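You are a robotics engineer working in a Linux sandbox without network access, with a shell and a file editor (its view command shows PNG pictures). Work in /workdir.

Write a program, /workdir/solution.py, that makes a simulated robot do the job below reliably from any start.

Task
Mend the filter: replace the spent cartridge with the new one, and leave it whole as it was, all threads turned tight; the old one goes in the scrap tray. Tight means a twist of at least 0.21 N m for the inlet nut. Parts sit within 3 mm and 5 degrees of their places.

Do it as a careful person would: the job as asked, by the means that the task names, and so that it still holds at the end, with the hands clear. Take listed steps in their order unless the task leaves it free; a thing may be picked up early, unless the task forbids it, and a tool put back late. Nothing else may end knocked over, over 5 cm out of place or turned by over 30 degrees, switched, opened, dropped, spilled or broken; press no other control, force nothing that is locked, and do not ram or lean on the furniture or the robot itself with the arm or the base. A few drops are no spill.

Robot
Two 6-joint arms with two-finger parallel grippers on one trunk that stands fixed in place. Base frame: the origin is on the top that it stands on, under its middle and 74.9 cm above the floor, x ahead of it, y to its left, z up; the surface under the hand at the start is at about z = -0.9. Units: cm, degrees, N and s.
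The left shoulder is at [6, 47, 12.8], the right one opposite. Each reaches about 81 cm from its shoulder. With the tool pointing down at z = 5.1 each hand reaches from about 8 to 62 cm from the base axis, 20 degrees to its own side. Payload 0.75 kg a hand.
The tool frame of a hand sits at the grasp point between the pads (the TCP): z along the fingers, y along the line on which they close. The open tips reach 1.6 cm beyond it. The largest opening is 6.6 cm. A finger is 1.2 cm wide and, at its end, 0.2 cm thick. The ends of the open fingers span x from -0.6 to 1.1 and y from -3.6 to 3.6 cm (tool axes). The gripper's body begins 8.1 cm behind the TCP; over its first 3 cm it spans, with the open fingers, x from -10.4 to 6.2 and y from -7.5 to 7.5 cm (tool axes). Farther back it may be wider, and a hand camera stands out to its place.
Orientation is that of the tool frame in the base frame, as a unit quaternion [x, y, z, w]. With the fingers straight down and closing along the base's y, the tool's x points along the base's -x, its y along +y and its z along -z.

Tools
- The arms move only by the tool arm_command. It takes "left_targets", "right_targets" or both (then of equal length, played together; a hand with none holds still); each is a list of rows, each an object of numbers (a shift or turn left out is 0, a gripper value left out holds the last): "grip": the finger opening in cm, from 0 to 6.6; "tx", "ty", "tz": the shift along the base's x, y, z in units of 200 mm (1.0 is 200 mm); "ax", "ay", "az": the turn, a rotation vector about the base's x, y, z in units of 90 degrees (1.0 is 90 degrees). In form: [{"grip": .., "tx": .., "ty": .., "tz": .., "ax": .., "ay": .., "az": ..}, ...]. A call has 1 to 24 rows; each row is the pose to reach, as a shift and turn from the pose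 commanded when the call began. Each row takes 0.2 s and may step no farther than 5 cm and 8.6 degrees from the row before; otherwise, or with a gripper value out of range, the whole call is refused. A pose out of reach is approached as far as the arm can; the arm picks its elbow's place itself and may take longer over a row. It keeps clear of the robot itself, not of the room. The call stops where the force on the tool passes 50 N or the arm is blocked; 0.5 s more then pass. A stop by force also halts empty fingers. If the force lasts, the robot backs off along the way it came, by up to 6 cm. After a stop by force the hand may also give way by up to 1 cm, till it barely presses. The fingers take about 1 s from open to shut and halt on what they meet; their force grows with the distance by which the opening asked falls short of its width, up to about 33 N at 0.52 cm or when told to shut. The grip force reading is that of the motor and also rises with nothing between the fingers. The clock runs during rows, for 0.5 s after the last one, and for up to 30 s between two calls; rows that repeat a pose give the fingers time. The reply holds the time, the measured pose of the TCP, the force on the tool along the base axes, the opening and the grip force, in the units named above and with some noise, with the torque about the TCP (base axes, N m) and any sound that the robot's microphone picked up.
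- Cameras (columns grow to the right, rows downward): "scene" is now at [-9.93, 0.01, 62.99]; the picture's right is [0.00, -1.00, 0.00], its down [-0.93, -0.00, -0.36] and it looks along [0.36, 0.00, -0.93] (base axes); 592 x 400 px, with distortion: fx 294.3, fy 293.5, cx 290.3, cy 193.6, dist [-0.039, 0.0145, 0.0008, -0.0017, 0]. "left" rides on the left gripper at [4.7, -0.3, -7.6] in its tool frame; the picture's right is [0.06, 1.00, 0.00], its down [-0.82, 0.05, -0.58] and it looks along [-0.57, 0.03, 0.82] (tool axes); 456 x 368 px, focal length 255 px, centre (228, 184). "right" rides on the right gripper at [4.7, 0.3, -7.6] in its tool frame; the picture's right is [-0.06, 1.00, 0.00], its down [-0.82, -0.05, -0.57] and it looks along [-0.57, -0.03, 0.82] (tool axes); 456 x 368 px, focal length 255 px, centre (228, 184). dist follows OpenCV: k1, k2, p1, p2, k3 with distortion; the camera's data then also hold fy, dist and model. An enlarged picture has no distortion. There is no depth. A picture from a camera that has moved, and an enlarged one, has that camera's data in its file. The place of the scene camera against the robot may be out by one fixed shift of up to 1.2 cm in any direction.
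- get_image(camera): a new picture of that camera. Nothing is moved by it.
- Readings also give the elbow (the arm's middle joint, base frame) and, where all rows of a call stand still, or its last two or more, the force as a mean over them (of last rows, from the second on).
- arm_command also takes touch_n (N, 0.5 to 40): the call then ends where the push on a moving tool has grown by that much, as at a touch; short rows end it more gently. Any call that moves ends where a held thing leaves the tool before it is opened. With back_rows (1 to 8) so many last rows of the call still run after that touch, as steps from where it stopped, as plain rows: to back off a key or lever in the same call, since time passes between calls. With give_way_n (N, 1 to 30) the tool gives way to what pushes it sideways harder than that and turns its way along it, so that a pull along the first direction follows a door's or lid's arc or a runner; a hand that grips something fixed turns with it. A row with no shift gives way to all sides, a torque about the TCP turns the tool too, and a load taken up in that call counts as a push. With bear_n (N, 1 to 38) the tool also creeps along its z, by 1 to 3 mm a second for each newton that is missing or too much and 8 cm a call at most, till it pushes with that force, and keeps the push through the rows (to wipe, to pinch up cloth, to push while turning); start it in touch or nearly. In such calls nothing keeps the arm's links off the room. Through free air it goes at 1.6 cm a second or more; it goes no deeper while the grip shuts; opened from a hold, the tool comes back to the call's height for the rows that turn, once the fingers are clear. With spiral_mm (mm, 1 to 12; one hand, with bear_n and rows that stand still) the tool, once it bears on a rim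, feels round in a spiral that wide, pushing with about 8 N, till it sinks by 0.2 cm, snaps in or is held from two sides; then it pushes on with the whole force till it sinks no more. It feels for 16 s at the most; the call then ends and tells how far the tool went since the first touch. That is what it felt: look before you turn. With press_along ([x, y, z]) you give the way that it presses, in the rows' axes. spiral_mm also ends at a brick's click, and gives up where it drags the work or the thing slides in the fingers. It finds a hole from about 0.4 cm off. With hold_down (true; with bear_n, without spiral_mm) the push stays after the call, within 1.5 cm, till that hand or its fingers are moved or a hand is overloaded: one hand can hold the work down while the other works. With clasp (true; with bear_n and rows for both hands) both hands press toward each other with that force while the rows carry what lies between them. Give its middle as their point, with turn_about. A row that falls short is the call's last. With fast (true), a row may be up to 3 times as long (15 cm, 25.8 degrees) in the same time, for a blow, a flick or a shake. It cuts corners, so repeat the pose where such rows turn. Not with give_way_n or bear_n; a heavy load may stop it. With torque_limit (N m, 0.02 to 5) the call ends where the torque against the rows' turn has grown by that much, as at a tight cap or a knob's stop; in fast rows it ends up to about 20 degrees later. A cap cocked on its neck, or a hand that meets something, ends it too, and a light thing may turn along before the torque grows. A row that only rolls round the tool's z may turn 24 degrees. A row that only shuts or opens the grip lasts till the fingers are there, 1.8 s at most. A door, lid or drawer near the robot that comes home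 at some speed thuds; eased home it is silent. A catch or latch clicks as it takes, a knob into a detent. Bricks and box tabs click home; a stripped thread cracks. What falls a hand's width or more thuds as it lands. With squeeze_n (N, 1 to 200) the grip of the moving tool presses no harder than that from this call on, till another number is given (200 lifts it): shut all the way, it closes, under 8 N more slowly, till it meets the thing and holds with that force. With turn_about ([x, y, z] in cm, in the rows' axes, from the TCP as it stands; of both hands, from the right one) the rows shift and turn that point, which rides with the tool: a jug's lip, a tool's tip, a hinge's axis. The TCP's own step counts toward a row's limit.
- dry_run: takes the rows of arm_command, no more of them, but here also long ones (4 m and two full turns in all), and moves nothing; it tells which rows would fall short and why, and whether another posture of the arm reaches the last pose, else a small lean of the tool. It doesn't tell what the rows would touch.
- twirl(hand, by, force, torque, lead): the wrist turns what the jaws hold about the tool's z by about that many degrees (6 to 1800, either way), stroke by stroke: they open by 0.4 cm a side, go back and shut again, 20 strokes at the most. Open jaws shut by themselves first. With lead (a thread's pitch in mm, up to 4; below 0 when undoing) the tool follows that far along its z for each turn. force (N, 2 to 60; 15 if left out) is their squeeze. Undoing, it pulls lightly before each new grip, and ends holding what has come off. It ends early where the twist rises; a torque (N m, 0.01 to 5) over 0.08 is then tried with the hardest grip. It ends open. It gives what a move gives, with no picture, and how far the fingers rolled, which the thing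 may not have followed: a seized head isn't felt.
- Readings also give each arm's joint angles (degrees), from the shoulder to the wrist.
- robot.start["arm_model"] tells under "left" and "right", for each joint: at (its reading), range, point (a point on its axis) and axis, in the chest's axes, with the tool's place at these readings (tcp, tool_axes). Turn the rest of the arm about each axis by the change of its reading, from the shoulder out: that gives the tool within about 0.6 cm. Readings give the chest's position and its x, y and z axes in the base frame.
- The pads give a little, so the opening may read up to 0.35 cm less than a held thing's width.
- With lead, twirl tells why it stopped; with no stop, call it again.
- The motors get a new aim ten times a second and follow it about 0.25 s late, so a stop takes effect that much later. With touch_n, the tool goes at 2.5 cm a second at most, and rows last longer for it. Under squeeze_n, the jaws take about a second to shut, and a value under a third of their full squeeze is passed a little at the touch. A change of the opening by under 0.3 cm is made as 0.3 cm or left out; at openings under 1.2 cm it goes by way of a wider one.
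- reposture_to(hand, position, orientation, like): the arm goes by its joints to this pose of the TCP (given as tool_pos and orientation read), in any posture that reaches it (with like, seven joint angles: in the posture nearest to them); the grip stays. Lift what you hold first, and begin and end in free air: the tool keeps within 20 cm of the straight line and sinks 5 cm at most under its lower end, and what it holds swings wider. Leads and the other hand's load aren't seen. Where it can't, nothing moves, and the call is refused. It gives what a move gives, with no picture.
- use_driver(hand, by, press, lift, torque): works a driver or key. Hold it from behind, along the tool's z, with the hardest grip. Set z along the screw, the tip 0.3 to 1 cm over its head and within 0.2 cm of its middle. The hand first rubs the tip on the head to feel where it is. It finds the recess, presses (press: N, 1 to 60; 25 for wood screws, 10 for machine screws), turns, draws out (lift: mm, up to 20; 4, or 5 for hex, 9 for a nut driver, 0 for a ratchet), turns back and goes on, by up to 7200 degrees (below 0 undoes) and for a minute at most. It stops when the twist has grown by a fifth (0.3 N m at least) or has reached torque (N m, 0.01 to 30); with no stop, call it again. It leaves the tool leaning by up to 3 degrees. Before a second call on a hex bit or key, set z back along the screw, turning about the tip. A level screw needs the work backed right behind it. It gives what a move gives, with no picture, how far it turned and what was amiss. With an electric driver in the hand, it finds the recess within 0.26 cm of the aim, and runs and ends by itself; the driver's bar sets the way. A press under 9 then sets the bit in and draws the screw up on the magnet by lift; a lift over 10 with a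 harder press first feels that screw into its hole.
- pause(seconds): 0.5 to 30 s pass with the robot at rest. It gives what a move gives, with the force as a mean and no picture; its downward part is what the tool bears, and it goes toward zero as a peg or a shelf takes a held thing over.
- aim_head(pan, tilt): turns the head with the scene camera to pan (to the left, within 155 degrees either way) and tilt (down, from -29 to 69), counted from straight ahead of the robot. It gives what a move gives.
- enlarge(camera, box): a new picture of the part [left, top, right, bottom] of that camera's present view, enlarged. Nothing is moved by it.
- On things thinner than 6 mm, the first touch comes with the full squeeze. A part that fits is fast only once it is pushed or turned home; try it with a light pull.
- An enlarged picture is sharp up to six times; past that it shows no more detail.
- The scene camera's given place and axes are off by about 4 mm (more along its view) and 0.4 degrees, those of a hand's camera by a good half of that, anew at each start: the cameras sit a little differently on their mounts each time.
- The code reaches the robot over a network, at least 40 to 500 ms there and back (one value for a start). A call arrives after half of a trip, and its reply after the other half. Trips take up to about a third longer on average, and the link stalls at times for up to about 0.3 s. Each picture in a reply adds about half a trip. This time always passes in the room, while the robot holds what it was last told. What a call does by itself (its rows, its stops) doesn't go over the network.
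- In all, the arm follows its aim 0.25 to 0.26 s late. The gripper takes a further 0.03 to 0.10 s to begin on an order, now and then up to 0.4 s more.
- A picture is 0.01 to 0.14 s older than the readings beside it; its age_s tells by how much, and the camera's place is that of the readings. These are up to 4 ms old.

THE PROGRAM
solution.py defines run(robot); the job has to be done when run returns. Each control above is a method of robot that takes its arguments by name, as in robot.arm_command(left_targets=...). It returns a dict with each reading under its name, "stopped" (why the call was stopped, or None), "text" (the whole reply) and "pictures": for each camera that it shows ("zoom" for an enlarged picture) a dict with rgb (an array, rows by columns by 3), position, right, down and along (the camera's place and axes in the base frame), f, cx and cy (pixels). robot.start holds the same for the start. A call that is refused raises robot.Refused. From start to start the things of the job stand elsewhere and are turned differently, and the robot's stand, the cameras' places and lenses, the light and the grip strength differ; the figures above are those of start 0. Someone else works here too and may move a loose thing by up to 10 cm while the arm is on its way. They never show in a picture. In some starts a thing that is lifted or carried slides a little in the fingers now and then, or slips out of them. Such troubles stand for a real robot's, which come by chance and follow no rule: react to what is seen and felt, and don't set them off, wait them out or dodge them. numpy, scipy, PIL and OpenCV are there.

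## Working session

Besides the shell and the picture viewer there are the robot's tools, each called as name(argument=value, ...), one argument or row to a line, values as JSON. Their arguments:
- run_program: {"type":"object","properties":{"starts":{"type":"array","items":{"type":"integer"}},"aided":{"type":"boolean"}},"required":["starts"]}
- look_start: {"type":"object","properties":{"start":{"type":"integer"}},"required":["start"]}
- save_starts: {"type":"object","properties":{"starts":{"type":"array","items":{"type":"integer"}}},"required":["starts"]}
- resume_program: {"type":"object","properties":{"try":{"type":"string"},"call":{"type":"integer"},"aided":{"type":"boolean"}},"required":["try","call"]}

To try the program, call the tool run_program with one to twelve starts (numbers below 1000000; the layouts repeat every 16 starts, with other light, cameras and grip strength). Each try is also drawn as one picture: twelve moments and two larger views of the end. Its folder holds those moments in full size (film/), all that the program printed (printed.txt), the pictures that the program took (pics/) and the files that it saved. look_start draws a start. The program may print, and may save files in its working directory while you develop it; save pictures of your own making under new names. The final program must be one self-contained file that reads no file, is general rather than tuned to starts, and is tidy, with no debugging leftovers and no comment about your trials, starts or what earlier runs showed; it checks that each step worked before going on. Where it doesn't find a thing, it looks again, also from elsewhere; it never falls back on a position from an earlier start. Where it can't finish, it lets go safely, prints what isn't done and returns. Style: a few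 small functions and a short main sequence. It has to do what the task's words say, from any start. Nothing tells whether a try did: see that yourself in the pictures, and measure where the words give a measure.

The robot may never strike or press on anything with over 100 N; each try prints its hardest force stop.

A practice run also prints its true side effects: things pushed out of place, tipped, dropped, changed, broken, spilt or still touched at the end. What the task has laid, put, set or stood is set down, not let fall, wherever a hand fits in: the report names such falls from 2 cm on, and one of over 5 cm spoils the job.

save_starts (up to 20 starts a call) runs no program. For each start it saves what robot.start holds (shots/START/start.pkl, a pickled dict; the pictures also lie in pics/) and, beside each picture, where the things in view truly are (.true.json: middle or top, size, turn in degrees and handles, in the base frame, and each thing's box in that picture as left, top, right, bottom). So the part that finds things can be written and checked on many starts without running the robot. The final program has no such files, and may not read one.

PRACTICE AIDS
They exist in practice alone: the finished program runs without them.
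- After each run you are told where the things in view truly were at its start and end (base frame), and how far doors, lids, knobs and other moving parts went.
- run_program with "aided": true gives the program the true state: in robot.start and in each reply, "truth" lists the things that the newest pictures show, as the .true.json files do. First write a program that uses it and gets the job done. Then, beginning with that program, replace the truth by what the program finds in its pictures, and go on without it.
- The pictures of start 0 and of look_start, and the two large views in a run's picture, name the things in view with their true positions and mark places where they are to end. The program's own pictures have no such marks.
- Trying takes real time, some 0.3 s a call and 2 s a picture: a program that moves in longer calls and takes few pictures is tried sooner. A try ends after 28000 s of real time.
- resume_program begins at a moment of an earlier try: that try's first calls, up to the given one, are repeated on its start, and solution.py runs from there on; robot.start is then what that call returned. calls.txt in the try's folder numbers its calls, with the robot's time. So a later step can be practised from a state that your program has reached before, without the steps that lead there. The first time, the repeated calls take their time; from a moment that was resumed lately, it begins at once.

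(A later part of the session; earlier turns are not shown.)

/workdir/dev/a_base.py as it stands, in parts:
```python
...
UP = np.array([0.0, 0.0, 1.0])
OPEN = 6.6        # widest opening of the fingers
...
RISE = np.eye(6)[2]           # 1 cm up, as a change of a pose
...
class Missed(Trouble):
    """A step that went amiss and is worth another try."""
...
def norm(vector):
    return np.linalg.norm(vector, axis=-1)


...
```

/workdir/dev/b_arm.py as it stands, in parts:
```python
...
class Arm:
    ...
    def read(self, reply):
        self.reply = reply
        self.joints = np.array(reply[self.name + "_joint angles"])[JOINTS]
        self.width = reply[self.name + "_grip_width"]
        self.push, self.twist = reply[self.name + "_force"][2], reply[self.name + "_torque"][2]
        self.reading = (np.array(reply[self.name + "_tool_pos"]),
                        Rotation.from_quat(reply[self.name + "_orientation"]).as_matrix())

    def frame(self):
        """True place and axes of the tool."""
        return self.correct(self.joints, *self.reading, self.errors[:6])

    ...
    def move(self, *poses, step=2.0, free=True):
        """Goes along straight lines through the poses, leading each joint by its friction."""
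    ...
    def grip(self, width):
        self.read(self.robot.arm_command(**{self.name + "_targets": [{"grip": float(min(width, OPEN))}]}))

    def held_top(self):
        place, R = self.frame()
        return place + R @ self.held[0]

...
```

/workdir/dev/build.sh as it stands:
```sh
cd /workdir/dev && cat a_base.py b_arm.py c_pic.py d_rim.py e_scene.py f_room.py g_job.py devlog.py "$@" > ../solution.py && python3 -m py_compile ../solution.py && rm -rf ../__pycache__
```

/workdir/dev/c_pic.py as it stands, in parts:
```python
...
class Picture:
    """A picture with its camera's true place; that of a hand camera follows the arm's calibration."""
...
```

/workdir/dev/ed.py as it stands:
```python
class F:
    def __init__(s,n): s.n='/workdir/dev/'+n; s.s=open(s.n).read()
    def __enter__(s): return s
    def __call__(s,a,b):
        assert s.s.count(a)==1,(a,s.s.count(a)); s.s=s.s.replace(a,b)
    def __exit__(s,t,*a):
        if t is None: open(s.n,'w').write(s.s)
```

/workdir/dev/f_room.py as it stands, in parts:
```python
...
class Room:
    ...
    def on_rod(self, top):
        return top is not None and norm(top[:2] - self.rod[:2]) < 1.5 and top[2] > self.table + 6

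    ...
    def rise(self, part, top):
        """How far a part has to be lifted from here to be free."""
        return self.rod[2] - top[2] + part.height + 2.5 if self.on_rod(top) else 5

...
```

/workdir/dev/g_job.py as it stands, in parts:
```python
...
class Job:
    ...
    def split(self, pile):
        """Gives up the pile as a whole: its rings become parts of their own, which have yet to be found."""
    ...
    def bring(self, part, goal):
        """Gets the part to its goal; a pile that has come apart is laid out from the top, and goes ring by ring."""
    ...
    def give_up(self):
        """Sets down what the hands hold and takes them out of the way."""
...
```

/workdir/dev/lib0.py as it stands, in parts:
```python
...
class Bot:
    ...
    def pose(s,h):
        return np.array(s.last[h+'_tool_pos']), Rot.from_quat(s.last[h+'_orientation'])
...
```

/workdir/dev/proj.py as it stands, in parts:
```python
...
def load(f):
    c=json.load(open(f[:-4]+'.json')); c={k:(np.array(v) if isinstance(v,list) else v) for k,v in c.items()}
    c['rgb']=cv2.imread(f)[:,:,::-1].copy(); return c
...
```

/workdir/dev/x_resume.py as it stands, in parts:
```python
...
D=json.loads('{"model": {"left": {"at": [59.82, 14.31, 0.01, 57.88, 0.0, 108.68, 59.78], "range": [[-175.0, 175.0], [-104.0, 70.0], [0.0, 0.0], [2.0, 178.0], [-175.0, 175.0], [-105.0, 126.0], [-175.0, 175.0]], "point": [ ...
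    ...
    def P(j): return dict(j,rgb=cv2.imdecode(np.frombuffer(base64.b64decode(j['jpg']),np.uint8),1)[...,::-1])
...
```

View /workdir/runs/101_start543/film.png

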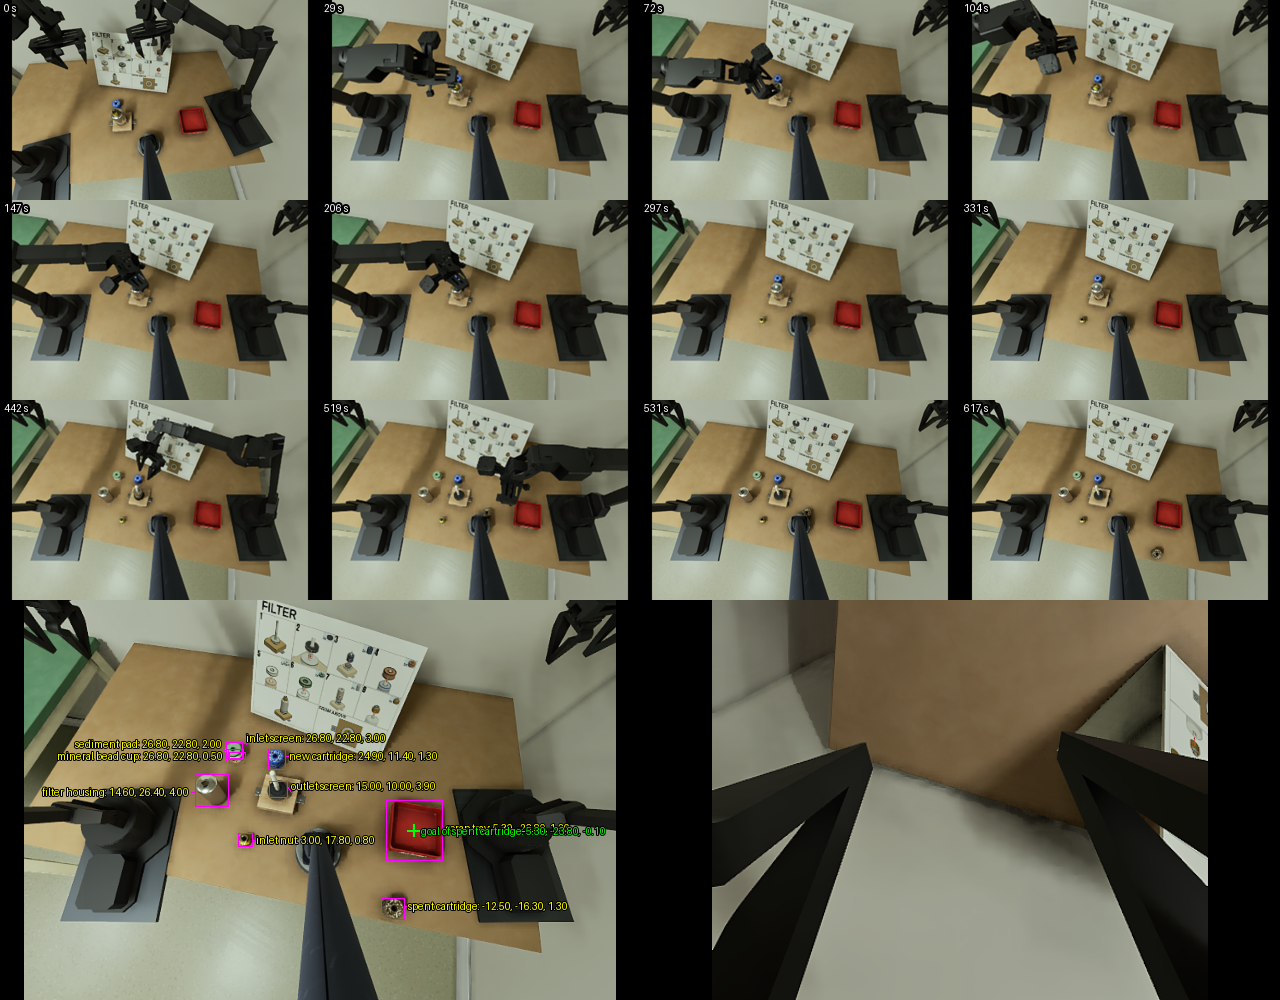

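```bash
cd /workdir; python3 - <<'E'
import pickle,numpy as np
st,log=pickle.load(open('runs/101_start543/log.pkl','rb'))
for i in [305,306,307,308,309,310,311,320,321,322,323]:
    n,kw,r=log[i]
    rows=[v for k,v in kw.items() if 'targets' in k]
    print(i+1,n,len(rows[0]) if rows else '',{k:round(v,3) for k,v in rows[0][-1].items()} if rows else '',r['right_tool_pos'],r['right_force'],r['right_joint angles'],r['stopped'])
    print('    ',[l for l in r['text'].split('\n') if 'reach' in l or 'short' in l])
E
```

```text
306 arm_command 6 {'tx': -0.013, 'ty': -0.029, 'tz': -0.264, 'ax': -0.005, 'ay': -0.003, 'az': 0.003} [5.6, -3.63, 2.3] [0.1, 2.1, 5.0] [81.5, 17.7, 0.0, 112.0, 32.2, 39.6, -75.7] None
     []
307 arm_command 5 {'tx': 0.012, 'ty': 0.007, 'tz': -0.003, 'ax': 0.0, 'ay': -0.006, 'az': -0.001} [5.98, -3.48, 2.15] [1.3, 2.1, 3.7] [81.4, 18.0, 0.0, 111.6, 31.1, 39.4, -75.4] None
     []
308 arm_command 1 {'grip': 0.0} [5.95, -3.51, 2.05] [1.7, 3.5, 6.7] [81.4, 18.0, 0.0, 111.9, 31.6, 39.0, -75.7] None
     []
309 arm_command 8 {'tx': 0.002, 'ty': 0.032, 'tz': 0.268, 'ax': 0.029, 'ay': -0.004, 'az': -0.001} [5.87, -3.7, 2.06] [0.6, 2.0, -5.0] [81.6, 17.9, 0.0, 111.8, 30.6, 39.5, -74.5] None
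     ["right hand out of reach, approached as far as the arm can: row 1 (row 1: the arm would meet the robot's body; short by 1.0 cm and 1.0 degrees)"]
310 arm_command 8 {'tx': 0.008, 'ty': 0.041, 'tz': 0.302, 'ax': 0.02, 'ay': -0.02, 'az': -0.002} [5.86, -3.71, 2.06] [1.4, 1.5, -4.7] [81.6, 17.9, 0.0, 111.8, 30.6, 39.5, -74.5] None
     ["right hand out of reach, approached as far as the arm can: row 1 (row 1: the arm would meet the robot's body; short by 2.1 cm and 3.0 degrees)"]
311 arm_command 8 {'tx': 0.008, 'ty': 0.041, 'tz': 0.302, 'ax': 0.02, 'ay': -0.02, 'az': -0.002} [5.86, -3.71, 2.06] [0.3, 1.3, -5.4] [81.6, 17.9, 0.0, 111.8, 30.6, 39.5, -74.5] None
     ["right hand out of reach, approached as far as the arm can: row 1 (row 1: the arm would meet the robot's body; short by 2.2 cm and 3.0 degrees)"]
312 arm_command 8 {'tx': 0.008, 'ty': 0.041, 'tz': 0.302, 'ax': 0.02, 'ay': -0.02, 'az': -0.002} [5.86, -3.71, 2.06] [0.3, 1.8, -6.1] [81.6, 17.9, 0.0, 111.8, 30.6, 39.6, -74.5] None
     ["right hand out of reach, approached as far as the arm can: row 1 (row 1: the arm would meet the robot's body; short by 2.0 cm and 3.0 degrees)"]
321 arm_command 8 {'tx': 0.009, 'ty': 0.041, 'tz': 0.302, 'ax': 0.02, 'ay': -0.02, 'az': -0.002} [5.82, -3.72, 2.07] [-0.5, 1.6, -5.2] [81.6, 17.9, 0.0, 111.8, 30.7, 39.6, -74.6] None
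     ["right hand out of reach, approached as far as the arm can: row 1 (row 1: the arm would meet the robot's body; short by 2.0 cm and 3.0 degrees)"]
322 arm_command 8 {'tx': 0.009, 'ty': 0.041, 'tz': 0.302, 'ax': 0.02, 'ay': -0.02, 'az': -0.002} [5.82, -3.72, 2.07] [-0.3, 1.4, -5.2] [81.6, 17.9, 0.0, 111.8, 30.7, 39.6, -74.6] None
     ["right hand out of reach, approached as far as the arm can: row 1 (row 1: the arm would meet the robot's body; short by 2.1 cm and 3.0 degrees)"]
323 arm_command 24 {'tx': 0.14, 'ty': -0.51, 'tz': 0.954, 'ax': 0.041, 'ay': 0.009, 'az': -0.622} [8.68, -13.1, 22.17] [0.7, 6.3, 1.7] [89.6, -20.4, 0.0, 116.5, -8.4, 57.3, 13.8] None
     []
324 arm_command 24 {'tx': -0.845, 'ty': -0.146, 'tz': -0.299, 'ax': 0.009, 'ay': 0.05, 'az': -0.903} [-8.02, -16.39, 16.51] [6.0, -6.3, -3.3] [126.7, 6.8, 0.0, 97.8, -20.7, 92.6, 131.7] None
     []
```

```bash
cd /workdir/dev; cat mkres2.py; echo ------; cat mkres.py | head -40; wc -c x_resume.py; cut -c1-200 x_resume.py | head -40
```

```text
"""python3 mkres2.py DEVRUN : writes x_resume.py, which takes the job up with the nut lost and the hands at home"""
import sys,re,pickle,glob,json,base64,io,numpy as np
from PIL import Image
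d='/workdir/runs/'+sys.argv[1]
start,log=pickle.load(open(d+'/log.pkl','rb'))
notes=open(d+'/notes.txt').read()
V=lambda s:[float(x) for x in s.split()]
worker,cal=re.findall(r'calibrate (\w+) \[(.*?)\]',notes)[0]
shift,table=re.findall(r'chart [\d.]+ \[(.*?)\] (-?[\d.]+)',notes)[-1]
S=[f for f in sorted(glob.glob(d+'/pics/*_scene.png')) if '/000_' not in f]
def P(f):
    j=json.load(open(f[:-4]+'.json')); b=io.BytesIO(); Image.open(f).convert('RGB').save(b,'JPEG',quality=95); j['jpg']=base64.b64encode(b.getvalue()).decode(); return j
D=dict(model=start['arm_model'],cal=V(cal),worker=worker,shift=V(shift),table=float(table),first=P(S[1]),before=P(S[3]))
open('x_resume.py','w').write('''
import base64, json
D=json.loads(%r)
def _run(robot):
    def P(j): return dict(j,rgb=cv2.imdecode(np.frombuffer(base64.b64decode(j['jpg']),np.uint8),1)[...,::-1])
    pics={c:robot.get_image(camera=c)['pictures'][c] for c in ('left','right')}
    robot.start=dict(robot.pause(seconds=0.5),arm_model=D['model'],pictures=pics)
    job=Job(robot); job.shift=np.array(D['shift'])
    for arm in job.arms:
        if arm.name==D['worker']: arm.adopt(np.array(D['cal'][:12])); arm.calibrated=True; job.worker=arm
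    top=np.array(D['cal'][12:15])
    job.scene=lambda: Picture(P(D['first']),shift=job.shift)
    job.chart(top,(top[2]-D['table'])/15.35); del job.scene
    job.nut.origin,job.nut.top,job.nut.before=job.nut.top,None,Picture(P(D['before']),shift=job.shift)
    try:
        job.bring(job.nut,ASIDE)
        print('done')
    except Trouble as t: print('Stopped',t); job.give_up()
'''%json.dumps(D))
------
"""python3 mkres.py RUN CALL STEP : writes x_resume.py, which takes the job up at that call with the part of STEP in the worker's hand"""
import sys,re,pickle,glob,json,base64,io,zlib,numpy as np
from PIL import Image
run,call,step=sys.argv[1],int(sys.argv[2]),int(sys.argv[3]); d='/workdir/runs/'+run
start,log=pickle.load(open(d+'/log.pkl','rb'))
notes='\n'.join(l for l in open(d+'/notes.txt').read().split('\n') if l[:1]=='[' and int(l[1:l.index(']')])<=call)
V=lambda s:[float(x) for x in s.split()]
cal={a:V(b) for a,b in re.findall(r'calibrate (\w+) \[(.*?)\]',notes)}
worker=re.findall(r'calibrate (\w+) ',notes)[0]
shift,table=re.findall(r'chart [\d.]+ \[(.*?)\] (-?[\d.]+)',notes)[-1]
tops={a:V(b) for a,b,q in re.findall(r'look ([a-z ]+) \[(.*?)\] \[.*?\] ([\d.]+)',notes) if float(q)>.7}
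n=sum(1 for a,k,r in log[:call] if a=='get_image' and k['camera']=='scene')
S=[f for f in sorted(glob.glob(d+'/pics/*_scene.png')) if '/000_' not in f]
def P(f):
    j=json.load(open(f[:-4]+'.json')); b=io.BytesIO(); Image.open(f).convert('RGB').save(b,'JPEG',quality=93); j['jpg']=base64.b64encode(b.getvalue()).decode(); return j
D=dict(model=start['arm_model'],cal=cal,worker=worker,shift=V(shift),table=float(table),tops=tops,first=P(S[1]),before=P(S[n-1]),step=step)
open('x_resume.py','w').write('''
import base64, json
D=json.loads(%r)
def _run(robot):
    def P(j): return dict(j,rgb=cv2.imdecode(np.frombuffer(base64.b64decode(j['jpg']),np.uint8),1)[...,::-1])
    pics={c:robot.get_image(camera=c)['pictures'][c] for c in ('left','right')}
    robot.start=dict(robot.pause(seconds=0.5),arm_model=D['model'],pictures=pics)
    job=Job(robot); job.shift=np.array(D['shift'])
    for arm in job.arms:
        if arm.name in D['cal']: arm.adopt(np.array(D['cal'][arm.name][:12])); arm.calibrated=True
        if arm.name==D['worker']: job.worker=arm
    arm=job.worker; top=np.array(D['cal'][arm.name][12:15])
    job.scene=lambda: Picture(P(D['first']),shift=job.shift)
    job.chart(top,(top[2]-D['table'])/15.35); del job.scene
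    for part in job.room.parts:
        if part.name in D['tops']: part.top=np.array(D['tops'][part.name])
    steps=[(job.nut, ASIDE), (job.housing, ASIDE), (job.pile, ASIDE), (job.spent, TRAY), (job.new, FILTER),
             (job.pile, FILTER), (job.housing, FILTER), (job.nut, FILTER), (job.spent, TRAY)][D['step']:]
    part=arm.load=steps[0][0]; part.origin,part.top=part.top,None; arm.held=np.array([0,0,-part.depth]),-UP
    try:
        if arm.width>2*part.radius-1: job.release(arm,part)
    except Missed as e: note('MISSED',e)
    survey=job.survey
    def once():
159995 x_resume.py

import base64, json
D=json.loads('{"model": {"left": {"at": [59.82, 14.31, 0.01, 57.88, 0.0, 108.68, 59.78], "range": [[-175.0, 175.0], [-104.0, 70.0], [0.0, 0.0], [2.0, 178.0], [-175.0, 175.0], [-105.0, 126.0], [-175.0,
def _run(robot):
    def P(j): return dict(j,rgb=cv2.imdecode(np.frombuffer(base64.b64decode(j['jpg']),np.uint8),1)[...,::-1])
    pics={c:robot.get_image(camera=c)['pictures'][c] for c in ('left','right')}
    robot.start=dict(robot.pause(seconds=0.5),arm_model=D['model'],pictures=pics)
    job=Job(robot); job.shift=np.array(D['shift'])
    for arm in job.arms:
        if arm.name==D['worker']: arm.adopt(np.array(D['cal'][:12])); arm.calibrated=True; job.worker=arm
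    top=np.array(D['cal'][12:15])
    job.scene=lambda: Picture(P(D['first']),shift=job.shift)
    job.chart(top,(top[2]-D['table'])/15.35); del job.scene
    job.nut.origin,job.nut.top,job.nut.before=job.nut.top,None,Picture(P(D['before']),shift=job.shift)
    try:
        job.bring(job.nut,ASIDE)
        print('done')
    except Trouble as t: print('Stopped',t); job.give_up()
```

```bash
cd /workdir/dev; python3 - <<'E'
from ed import F
with F('g_job.py') as r:
    r('''            if arm.load:
                arm.move(arm.pose + max(self.room.rise(part, arm.held_top()), 0) * RISE, step=1)
            elif norm(arm.pose[:3] - arm.home[:3]) > 5:
                arm.grip(OPEN)
''','''            if arm.load and self.room.on_rod(arm.held_top()):
                arm.move(arm.pose + max(self.room.rise(part, arm.held_top()), 0) * RISE, step=1)
            elif norm(arm.pose[:3] - arm.home[:3]) > 5:
                arm.grip(0 if arm.load else OPEN)
''')
E
sed -n 40,70p mkres.py
```

```text
    def once():
        del job.survey; raise Missed('resumed')
    job.survey=once
    try:
        job.bring(*steps[0],Picture(P(D['before']),shift=job.shift))
        for s in steps[1:]: job.bring(*s)
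        print('done')
    except Trouble as t: print('Stopped',t); job.give_up()
'''%json.dumps(D))
```

```bash
cd /workdir/dev; grep -n -A16 "def back_off" g_job.py
python3 mkres.py 101_start543 308 3 && python3 - <<'E'
s=open('x_resume.py').read()
a=s.index("    part=arm.load=steps[0][0]")
s=s[:a]+'''    arm=job.arms[1]
    part=arm.load=steps[0][0]; place,R=arm.frame(); arm.held=(part.top-place)@R,UP@R; part.origin,part.top=part.top,None
    part.before=Picture(P(D['before']),shift=job.shift)
    survey=job.survey
    def once():
        del job.survey; arm.caution=0.6; raise Missed('resumed')
    job.survey=once
    try:
        job.bring(*steps[0])
        print('done')
    except Trouble as t: print('Stopped',t); job.give_up()
'''
open('x_resume.py','w').write(s)
E
sh build.sh x_resume.py; echo built
```

```text
568:    def back_off(self):
569-        """Raises the hands from where a step went amiss, and sees whether a part has left the fingers."""
570-        for arm in self.arms:
571-            part = arm.load
572-            if part and arm.width < 2 * part.radius - 1:
573-                top, arm.load = arm.held_top(), None
574-                part.top = part.seat if self.room.on_rod(top) else np.r_[top[:2], self.room.table + part.height]
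575-            if arm.load and self.room.on_rod(arm.held_top()):
576-                arm.move(arm.pose + max(self.room.rise(part, arm.held_top()), 0) * RISE, step=1)
577-            elif norm(arm.pose[:3] - arm.home[:3]) > 5:
578-                arm.grip(0 if arm.load else OPEN)
579-                with suppress(Trouble):      # as far as it goes
580-                    arm.draw_up(np.clip(arm.pose[2] + 4.5, self.room.headroom(arm.pose), self.nut.seat[2] + 3.5))
581-
582-    def empty_hands(self):
583-        """Sets aside what the hands hold; the pile away from where it may have left a ring."""
584-        for arm in self.arms:
built
```

resume_program(
  try="101_start543",
  call=309,
  aided=true,
)

```text
start 543: the program ran to its end; ended at 672 s after 75 calls; force stops 0; side effects: none; picture: runs/102_start543/film.png
truly, at the start (base frame, cm): new cartridge middle [24.9, 11.4, 1.3], turned 72.0 degrees; filter housing middle [14.9, 10.0, 8.0], turned -101.0 degrees; inlet nut middle [14.9, 10.0, 13.7], turned -101.0 degrees; scrap top [5.3, -23.8, -0.1], turned -101.0 degrees; leaflet middle [42.1, -2.1, 12.4], turned -114.0 degrees; scrap tray middle [5.3, -23.8, 1.2], turned -101.0 degrees
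truly, at the end (base frame, cm): outlet screen middle [15.0, 10.0, 3.9], turned -102.0 degrees; new cartridge middle [24.9, 11.4, 1.3], turned 72.0 degrees; mineral bead cup middle [26.8, 22.8, 0.5], turned -75.0 degrees; sediment pad middle [26.8, 22.8, 2.0], turned -75.0 degrees; inlet screen middle [26.8, 22.8, 3.0], turned -73.0 degrees; filter housing middle [14.6, 26.4, 4.0], turned -96.0 degrees; inlet nut middle [3.0, 17.8, 0.8], turned 22.0 degrees; spent cartridge middle [4.8, -24.2, 1.7], turned -157.0 degrees; scrap top [5.3, -23.7, -0.1], turned -101.0 degrees; scrap tray middle [5.3, -23.7, 1.2], turned -101.0 degrees; leaflet middle [42.1, -2.1, 12.4], turned -114.0 degrees
done
```

```bash
cd /workdir; grep -v "\] low" runs/102_start543/notes.txt | grep -v spot | cut -c1-200; cat dev/x_split.py; sh dev/build.sh x_split.py
```

```text
[3] chart 1.01 [-0.72  0.58  0.61] -0.67 [  4.16 -23.92  -0.27]
[3] MISSED resumed
[5] route [ 14. -14.  20.] [-2.07  2.95 -0.96] -1.16 -1.16 -1.16
[12] LOCATED new cartridge [23.79 10.93  2.91]
[15] in hand spent cartridge [-0.03  0.31  0.03] [ 0.1  -0.53 -0.05] 0.93 4.07
[34] down spent cartridge [ 0.21 -0.43 -0.    0.46 -0.03  1.28]
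[38] look spent cartridge [16.17 -6.59  2.91] [-0.03 -0.17  0.  ] 1.11
[38] route [  4.19 -14.    10.95] [-2.16  5.86 -3.92] 1.42 1.42 1.42
[42] plan spent cartridge [7.39  inf 8.43 0.62] right [16.17 -6.59  2.01  0.    0.    0.  ] [  4.23 -23.83   2.41   0.     0.     0.  ] True
[42] route [-1.53  4.83 -4.  ] [  2.24 -14.    10.96] 1.49 1.49 1.49
[44] look spent cartridge [16.14 -6.59  2.91] [-0.03  0.01 -0.  ] 1.26
[49] grasp spent cartridge [-0.04 -0.09 -0.14 -0.35 -0.3   0.17] 4.01 4.24
[51] route [-2.04 -4.02  3.01] [6.75 9.01 7.29] 0.75 0.55 0.75
[53] in hand spent cartridge [-0.42 -0.04  2.3 ] [-8.94 -0.32  0.7 ] 1.11 3.99
[71] down spent cartridge [ 0.03 -0.39  0.02 -0.22  0.11  0.59]
[75] look spent cartridge [  4.32 -24.21   3.28] [ 0.04  0.   -0.05] 1.20
[75] cpu 6.24

# experiment: the pile comes apart. The fingers open for a moment at a random point of its way.
_ga=Spy.__getattr__
def _ga2(s,name):
    g=_ga(s,name)
    if name!='arm_command': return g
    def h(**kw):
        job=JOB[0]
        if not hasattr(job,'chaos'):
            job.chaos=np.random.default_rng(int(s.start['pictures']['scene']['rgb'].sum())); job.count=int(job.chaos.integers(0,LIMIT))
        key=[k for k in kw if 'targets' in k][0]; rows=kw[key]
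        arm=[a for a in job.arms if key.startswith(a.name)][0]
        if arm.load is job.pile and len(rows)>5 and job.count>=0:
            k=job.count; job.count-=len(rows)
            if job.count<0:
                k=min(k,len(rows)-2)
                rows=[dict(r) for r in rows[:k+3]]; rows[k]['grip']=min(6.6,arm.width+0.7)
                r=g(**{key:rows}); r=g(**{key:[{'grip':0.0}]})
                note('DROP',arm.load.name,r[arm.name+'_tool_pos'],r[arm.name+'_grip_width']); print('drop',arm.load.name,end='; ')
                return dict(r,stopped='the held thing left')
        return g(**kw)
    return h
LIMIT=55
Spy.__getattr__=_ga2
_bring=Job.bring
def bring(self,part,goal):
    if part is self.housing and goal==FILTER: raise Trouble('RINGS DONE')
    return _bring(self,part,goal)
Job.bring=bring
```

run_program(
  starts=[560,561,562,563,564,565,566,567,568,569,570,571],
  aided=true,
)

```text
start 560: the program ran to its end; ended at 1355 s after 662 calls; force stops 0; side effects: none; picture: runs/103_start560/film.png
truly, at the start (base frame, cm): new cartridge middle [9.6, -3.0, 0.9], turned 155.0 degrees; filter housing middle [9.9, 11.0, 7.5], turned -100.0 degrees; inlet nut middle [9.9, 11.0, 13.3], turned -94.0 degrees; scrap top [1.1, -23.0, -0.5], turned -100.0 degrees
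truly, at the end (base frame, cm): outlet screen middle [10.0, 11.0, 3.5], turned -99.0 degrees; new cartridge middle [9.9, 11.0, 5.7], turned -129.0 degrees; mineral bead cup middle [9.9, 11.0, 8.4], turned -99.0 degrees; sediment pad middle [10.0, 11.0, 9.9], turned -100.0 degrees; inlet screen middle [9.9, 11.0, 10.9], turned -104.0 degrees; filter housing middle [-5.3, 16.1, 3.6], turned -126.0 degrees; inlet nut middle [4.6, 26.2, 0.3], turned 100.0 degrees; spent cartridge middle [1.0, -22.9, 1.3], turned -129.0 degrees; scrap top [1.1, -23.0, -0.5], turned -100.0 degrees
drop pile of rings; Stopped, as RINGS DONE. Not done: housing fitted to the filter; inlet nut fitted to the filter.

start 561: the program ran to its end; ended at 1393 s after 626 calls; force stops 0; side effects: none; picture: runs/103_start561/film.png
truly, at the start (base frame, cm): new cartridge middle [8.6, -9.6, 1.2], turned -152.0 degrees; filter housing middle [17.4, 9.0, 7.8], turned -94.0 degrees; inlet nut middle [17.4, 9.0, 13.7], turned 126.0 degrees; scrap top [12.1, -25.8, -0.2], turned -94.0 degrees; leaflet middle [44.8, 6.5, 13.4], turned -114.0 degrees; scrap tray middle [12.1, -25.8, 1.1], turned -94.0 degrees
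truly, at the end (base frame, cm): outlet screen middle [17.4, 8.9, 3.8], turned -94.0 degrees; new cartridge middle [17.3, 8.9, 6.0], turned -62.0 degrees; mineral bead cup middle [17.3, 8.9, 8.7], turned -90.0 degrees; sediment pad middle [17.3, 8.9, 10.2], turned 142.0 degrees; inlet screen middle [17.3, 9.0, 11.2], turned -83.0 degrees; filter housing middle [20.3, 24.4, 3.9], turned -78.0 degrees; inlet nut middle [8.2, 22.1, 0.6], turned 21.0 degrees; spent cartridge middle [11.9, -25.4, 1.6], turned -141.0 degrees; scrap top [12.1, -25.8, -0.2], turned -94.0 degrees; scrap tray middle [12.1, -25.8, 1.1], turned -94.0 degrees
drop pile of rings; Stopped, as RINGS DONE. Not done: housing fitted to the filter; inlet nut fitted to the filter.

start 562: the program ran to its end; ended at 1136 s after 646 calls; force stops 0; side effects: none; picture: runs/103_start562/film.png
truly, at the start (base frame, cm): new cartridge middle [9.3, -7.4, 1.3], turned -179.0 degrees; filter housing middle [12.4, 10.3, 8.2], turned -90.0 degrees; inlet nut middle [12.4, 10.3, 14.2], turned -90.0 degrees; scrap top [9.2, -24.6, -0.2], turned -90.0 degrees; leaflet middle [33.6, 14.0, 13.4], turned -75.0 degrees; scrap tray middle [9.2, -24.6, 1.2], turned -90.0 degrees
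truly, at the end (base frame, cm): outlet screen middle [12.4, 10.3, 4.0], turned -90.0 degrees; new cartridge middle [12.4, 10.3, 6.4], turned 173.0 degrees; mineral bead cup middle [12.4, 10.3, 9.2], turned -105.0 degrees; sediment pad middle [12.4, 10.3, 10.8], turned -121.0 degrees; inlet screen middle [12.4, 10.4, 11.8], turned -131.0 degrees; filter housing middle [8.1, 26.2, 4.1], turned -94.0 degrees; inlet nut middle [-1.9, 18.0, 0.7], turned -31.0 degrees; spent cartridge middle [8.9, -24.3, 1.7], turned -166.0 degrees; scrap top [9.2, -24.6, -0.2], turned -90.0 degrees; leaflet middle [33.6, 14.0, 13.4], turned -75.0 degrees; scrap tray middle [9.2, -24.6, 1.2], turned -90.0 degrees
drop pile of rings; Stopped, as RINGS DONE. Not done: housing fitted to the filter; inlet nut fitted to the filter.

start 563: the program ran to its end; ended at 1843 s after 757 calls; force stops 0; side effects: none; picture: runs/103_start563/film.png
truly, at the start (base frame, cm): new cartridge middle [16.7, -8.2, 1.0], turned 142.0 degrees; filter housing middle [14.4, 8.7, 7.7], turned -99.0 degrees; inlet nut middle [14.4, 8.7, 13.5], turned 56.0 degrees; scrap top [5.8, -25.4, -0.5], turned -99.0 degrees; leaflet middle [44.2, 17.0, 11.6], turned -104.0 degrees; scrap tray middle [5.8, -25.4, 0.8], turned -99.0 degrees
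truly, at the end (base frame, cm): outlet screen middle [14.4, 8.6, 3.6], turned -99.0 degrees; new cartridge middle [14.5, 8.7, 5.9], turned 144.0 degrees; mineral bead cup middle [8.2, 14.8, 0.1], turned -98.0 degrees; sediment pad middle [-1.9, 17.9, -0.3], turned 166.0 degrees; inlet screen middle [23.7, 34.1, -0.4], turned -67.0 degrees; filter housing middle [10.0, 23.8, 3.7], turned -102.0 degrees; inlet nut middle [22.0, 22.1, 0.4], turned -133.0 degrees; spent cartridge middle [5.8, -25.3, 1.3], turned -133.0 degrees; scrap top [5.8, -25.3, -0.5], turned -99.0 degrees; leaflet middle [44.2, 17.0, 11.6], turned -104.0 degrees; scrap tray middle [5.8, -25.3, 0.8], turned -99.0 degrees
drop pile of rings; Stopped, as the bead cup is not where it was. Not done: pile of rings fitted to the filter; housing fitted to the filter; inlet nut fitted to the filter.

start 564: the program ran to its end; ended at 1272 s after 654 calls; force stops 0; side effects: none; picture: runs/103_start564/film.png
truly, at the start (base frame, cm): new cartridge middle [8.3, -9.4, 1.8], turned 59.0 degrees; filter housing middle [10.7, 9.0, 8.7], turned -96.0 degrees; inlet nut middle [10.7, 9.0, 14.9], turned -139.0 degrees; scrap top [4.3, -25.5, 0.4], turned -96.0 degrees; leaflet middle [35.3, -0.8, 13.3], turned -84.0 degrees; scrap tray middle [4.3, -25.5, 1.8], turned -96.0 degrees
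truly, at the end (base frame, cm): outlet screen middle [10.7, 9.0, 4.5], turned -96.0 degrees; new cartridge middle [10.7, 9.0, 6.8], turned 63.0 degrees; mineral bead cup middle [10.7, 9.0, 9.6], turned -112.0 degrees; sediment pad middle [10.7, 9.0, 11.2], turned -129.0 degrees; inlet screen middle [10.7, 9.0, 12.3], turned -96.0 degrees; filter housing middle [11.8, 25.5, 4.6], turned -87.0 degrees; inlet nut middle [-2.5, 17.8, 1.2], turned -10.0 degrees; spent cartridge middle [4.7, -24.8, 2.2], turned -136.0 degrees; scrap top [4.3, -25.5, 0.4], turned -96.0 degrees; scrap tray middle [4.3, -25.5, 1.8], turned -96.0 degrees
drop pile of rings; Stopped, as RINGS DONE. Not done: housing fitted to the filter; inlet nut fitted to the filter.

start 565: the program ran to its end; ended at 1094 s after 371 calls; force stops 1, the hardest at 55 N; side effects: none; picture: runs/103_start565/film.png
truly, at the start (base frame, cm): new cartridge middle [27.8, 7.3, 0.9], turned -83.0 degrees; filter housing middle [19.8, 11.9, 7.6], turned -93.0 degrees; inlet nut middle [19.8, 11.9, 13.7], turned 64.0 degrees; scrap top [15.2, -22.9, -0.6], turned -93.0 degrees; leaflet middle [43.9, -2.3, 11.5], turned -89.0 degrees; scrap tray middle [15.2, -22.9, 0.7], turned -93.0 degrees
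truly, at the end (base frame, cm): outlet screen middle [19.7, 12.0, 3.5], turned -93.0 degrees; new cartridge middle [27.8, 7.3, 0.9], turned -83.0 degrees; mineral bead cup middle [27.7, 37.0, 0.0], turned -45.0 degrees; sediment pad middle [29.5, 39.9, 0.7], turned -42.0 degrees; inlet screen middle [24.9, 33.7, -0.5], turned 37.0 degrees; filter housing middle [4.8, 18.0, 3.6], turned -117.0 degrees; inlet nut middle [20.9, 27.9, 0.3], turned -73.0 degrees; spent cartridge middle [19.7, 12.0, 5.8], turned -93.0 degrees; scrap top [15.2, -22.9, -0.6], turned -93.0 degrees; scrap tray middle [15.2, -22.9, 0.7], turned -93.0 degrees
drop pile of rings; Stopped, as the sediment pad is nowhere to be seen. Not done: pile of rings set aside; spent cartridge put in the scrap tray; new cartridge fitted to the filter; pile of rings fitted to the filter; housing fitted to the filter; inlet nut fitted to the filter.

start 566: the program ran to its end; ended at 1487 s after 667 calls; force stops 0; side effects: none; picture: runs/103_start566/film.png
truly, at the start (base frame, cm): new cartridge middle [12.8, -8.5, 1.2], turned -123.0 degrees; filter housing middle [12.6, 12.6, 8.2], turned -100.0 degrees; inlet nut middle [12.6, 12.6, 14.5], turned -37.0 degrees; scrap top [3.7, -21.4, -0.3], turned -100.0 degrees; leaflet middle [39.3, 14.1, 12.4], turned -118.0 degrees
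truly, at the end (base frame, cm): outlet screen middle [12.6, 12.6, 3.9], turned -100.0 degrees; new cartridge middle [12.6, 12.6, 6.3], turned -104.0 degrees; mineral bead cup middle [12.6, 12.6, 9.2], turned -50.0 degrees; sediment pad middle [12.5, 12.6, 10.8], turned -45.0 degrees; inlet screen middle [12.6, 12.6, 11.8], turned -38.0 degrees; filter housing middle [19.3, 28.1, 4.0], turned -76.0 degrees; inlet nut middle [1.1, 23.9, 0.6], turned 153.0 degrees; spent cartridge middle [4.0, -20.8, 1.6], turned -134.0 degrees; scrap top [3.7, -21.4, -0.3], turned -100.0 degrees; leaflet middle [39.3, 14.1, 12.4], turned -118.0 degrees; scrap tray middle [3.7, -21.4, 1.0], turned -100.0 degrees
drop pile of rings; Stopped, as RINGS DONE. Not done: housing fitted to the filter; inlet nut fitted to the filter.

start 567: the program ran to its end; ended at 1183 s after 651 calls; force stops 0; side effects: none; picture: runs/103_start567/film.png
truly, at the start (base frame, cm): new cartridge middle [23.7, 7.1, 1.7], turned -136.0 degrees; filter housing middle [13.4, 8.3, 8.6], turned -78.0 degrees; inlet nut middle [13.4, 8.3, 14.6], turned 46.0 degrees; scrap top [22.2, -12.8, 0.3], turned -163.0 degrees; leaflet middle [45.1, 18.4, 13.7], turned -73.0 degrees; scrap tray middle [22.2, -12.8, 1.5], turned -163.0 degrees
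truly, at the end (base frame, cm): outlet screen middle [13.4, 8.3, 4.4], turned -78.0 degrees; new cartridge middle [13.4, 8.3, 6.8], turned 173.0 degrees; mineral bead cup middle [13.4, 8.4, 9.6], turned -78.0 degrees; sediment pad middle [13.4, 8.4, 11.1], turned -76.0 degrees; inlet screen middle [13.4, 8.4, 12.2], turned -63.0 degrees; filter housing middle [1.9, 19.8, 4.6], turned -97.0 degrees; inlet nut middle [18.1, 23.6, 1.2], turned 150.0 degrees; spent cartridge middle [21.7, -12.4, 2.1], turned -95.0 degrees; scrap top [22.2, -12.8, 0.3], turned -163.0 degrees; leaflet middle [45.1, 18.4, 13.7], turned -73.0 degrees; scrap tray middle [22.2, -12.8, 1.5], turned -163.0 degrees
drop pile of rings; Stopped, as RINGS DONE. Not done: housing fitted to the filter; inlet nut fitted to the filter.

start 568: the program ran to its end; ended at 1105 s after 637 calls; force stops 0; side effects: none; picture: runs/103_start568/film.png
truly, at the start (base frame, cm): new cartridge middle [17.5, 6.9, 1.8], turned -60.0 degrees; filter housing middle [13.8, -11.4, 8.8], turned 100.0 degrees; inlet nut middle [13.8, -11.4, 14.8], turned 40.0 degrees; scrap top [10.4, 23.6, 0.4], turned 100.0 degrees; scrap tray middle [10.4, 23.6, 1.7], turned 100.0 degrees
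truly, at the end (base frame, cm): outlet screen middle [13.8, -11.4, 4.5], turned 100.0 degrees; new cartridge middle [13.8, -11.3, 6.9], turned -61.0 degrees; mineral bead cup middle [13.8, -11.3, 9.7], turned 38.0 degrees; sediment pad middle [13.8, -11.3, 11.3], turned 137.0 degrees; inlet screen middle [13.8, -11.4, 12.4], turned -146.0 degrees; filter housing middle [15.0, -29.8, 4.7], turned 83.0 degrees; inlet nut middle [3.1, -23.7, 1.2], turned -161.0 degrees; spent cartridge middle [10.6, 23.5, 2.2], turned 44.0 degrees; scrap top [10.4, 23.6, 0.4], turned 100.0 degrees; scrap tray middle [10.4, 23.6, 1.7], turned 100.0 degrees
drop pile of rings; Stopped, as RINGS DONE. Not done: housing fitted to the filter; inlet nut fitted to the filter.

start 569: the program ran to its end; ended at 1439 s after 683 calls; force stops 0; side effects: none; picture: runs/103_start569/film.png
truly, at the start (base frame, cm): new cartridge middle [5.6, -9.0, 0.9], turned -131.0 degrees; filter housing middle [8.6, 4.4, 7.5], turned -93.0 degrees; inlet nut middle [8.6, 4.4, 13.3], turned 14.0 degrees; scrap top [1.7, -23.3, -0.5], turned -102.0 degrees; leaflet middle [24.5, -1.5, 11.6], turned -100.0 degrees; scrap tray middle [1.7, -23.3, 0.7], turned -102.0 degrees
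truly, at the end (base frame, cm): outlet screen middle [8.6, 4.4, 3.5], turned -93.0 degrees; new cartridge middle [8.6, 4.4, 5.7], turned -162.0 degrees; mineral bead cup middle [8.6, 4.4, 8.4], turned -55.0 degrees; sediment pad middle [8.6, 4.5, 9.9], turned -88.0 degrees; inlet screen middle [8.6, 4.5, 11.0], turned -25.0 degrees; filter housing middle [10.0, 21.7, 3.6], turned -57.0 degrees; inlet nut middle [-0.1, 17.9, 0.3], turned -145.0 degrees; spent cartridge middle [2.0, -22.6, 1.3], turned -36.0 degrees; scrap top [1.7, -23.3, -0.5], turned -102.0 degrees
drop pile of rings; Stopped, as RINGS DONE. Not done: housing fitted to the filter; inlet nut fitted to the filter.

start 570: the program ran to its end; ended at 3035 s after 994 calls; force stops 0; side effects: none; picture: runs/103_start570/film.png
truly, at the start (base frame, cm): new cartridge middle [11.0, 4.1, 1.1], turned 127.0 degrees; filter housing middle [20.3, 10.6, 7.7], turned -96.0 degrees; inlet nut middle [20.3, 10.6, 13.4], turned 51.0 degrees; scrap top [7.6, -17.1, -0.2], turned 76.0 degrees; leaflet middle [39.9, -4.1, 12.5], turned -98.0 degrees
truly, at the end (base frame, cm): outlet screen middle [20.3, 10.5, 3.7], turned -96.0 degrees; new cartridge middle [20.3, 10.5, 5.9], turned -173.0 degrees; mineral bead cup middle [20.3, 10.5, 8.6], turned -86.0 degrees; sediment pad middle [20.3, 10.5, 10.1], turned -5.0 degrees; inlet screen middle [20.3, 10.6, 11.1], turned 174.0 degrees; filter housing middle [16.3, 25.6, 3.8], turned -91.0 degrees; inlet nut middle [6.1, 17.7, 0.5], turned 106.0 degrees; spent cartridge middle [7.9, -16.5, 1.5], turned -116.0 degrees; scrap top [7.6, -17.1, -0.2], turned 76.0 degrees
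drop pile of rings; Stopped, as RINGS DONE. Not done: housing fitted to the filter; inlet nut fitted to the filter.

start 571: the program ran to its end; ended at 1699 s after 861 calls; force stops 0; side effects: none; picture: runs/103_start571/film.png
truly, at the start (base frame, cm): new cartridge middle [15.0, -9.3, 1.2], turned 27.0 degrees; filter housing middle [11.9, 10.8, 7.9], turned -85.0 degrees; inlet nut middle [11.9, 10.8, 13.8], turned 128.0 degrees; scrap top [12.2, -24.3, -0.2], turned -85.0 degrees; leaflet middle [35.8, 9.7, 12.8], turned -75.0 degrees; scrap tray middle [12.2, -24.3, 1.1], turned -85.0 degrees
truly, at the end (base frame, cm): outlet screen middle [11.9, 10.8, 3.8], turned -85.0 degrees; new cartridge middle [11.9, 10.8, 6.1], turned 27.0 degrees; mineral bead cup middle [11.9, 10.9, 8.8], turned -87.0 degrees; sediment pad middle [12.0, 10.8, 10.3], turned -69.0 degrees; inlet screen middle [12.0, 10.8, 11.4], turned -85.0 degrees; filter housing middle [10.5, 26.1, 3.9], turned -82.0 degrees; inlet nut middle [0.5, 21.9, 0.6], turned -169.0 degrees; spent cartridge middle [11.7, -24.1, 1.6], turned -153.0 degrees; scrap top [12.2, -24.3, -0.2], turned -85.0 degrees; scrap tray middle [12.2, -24.3, 1.1], turned -85.0 degrees; leaflet middle [35.8, 9.7, 12.8], turned -75.0 degrees
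drop pile of rings; Stopped, as RINGS DONE. Not done: housing fitted to the filter; inlet nut fitted to the filter.
```

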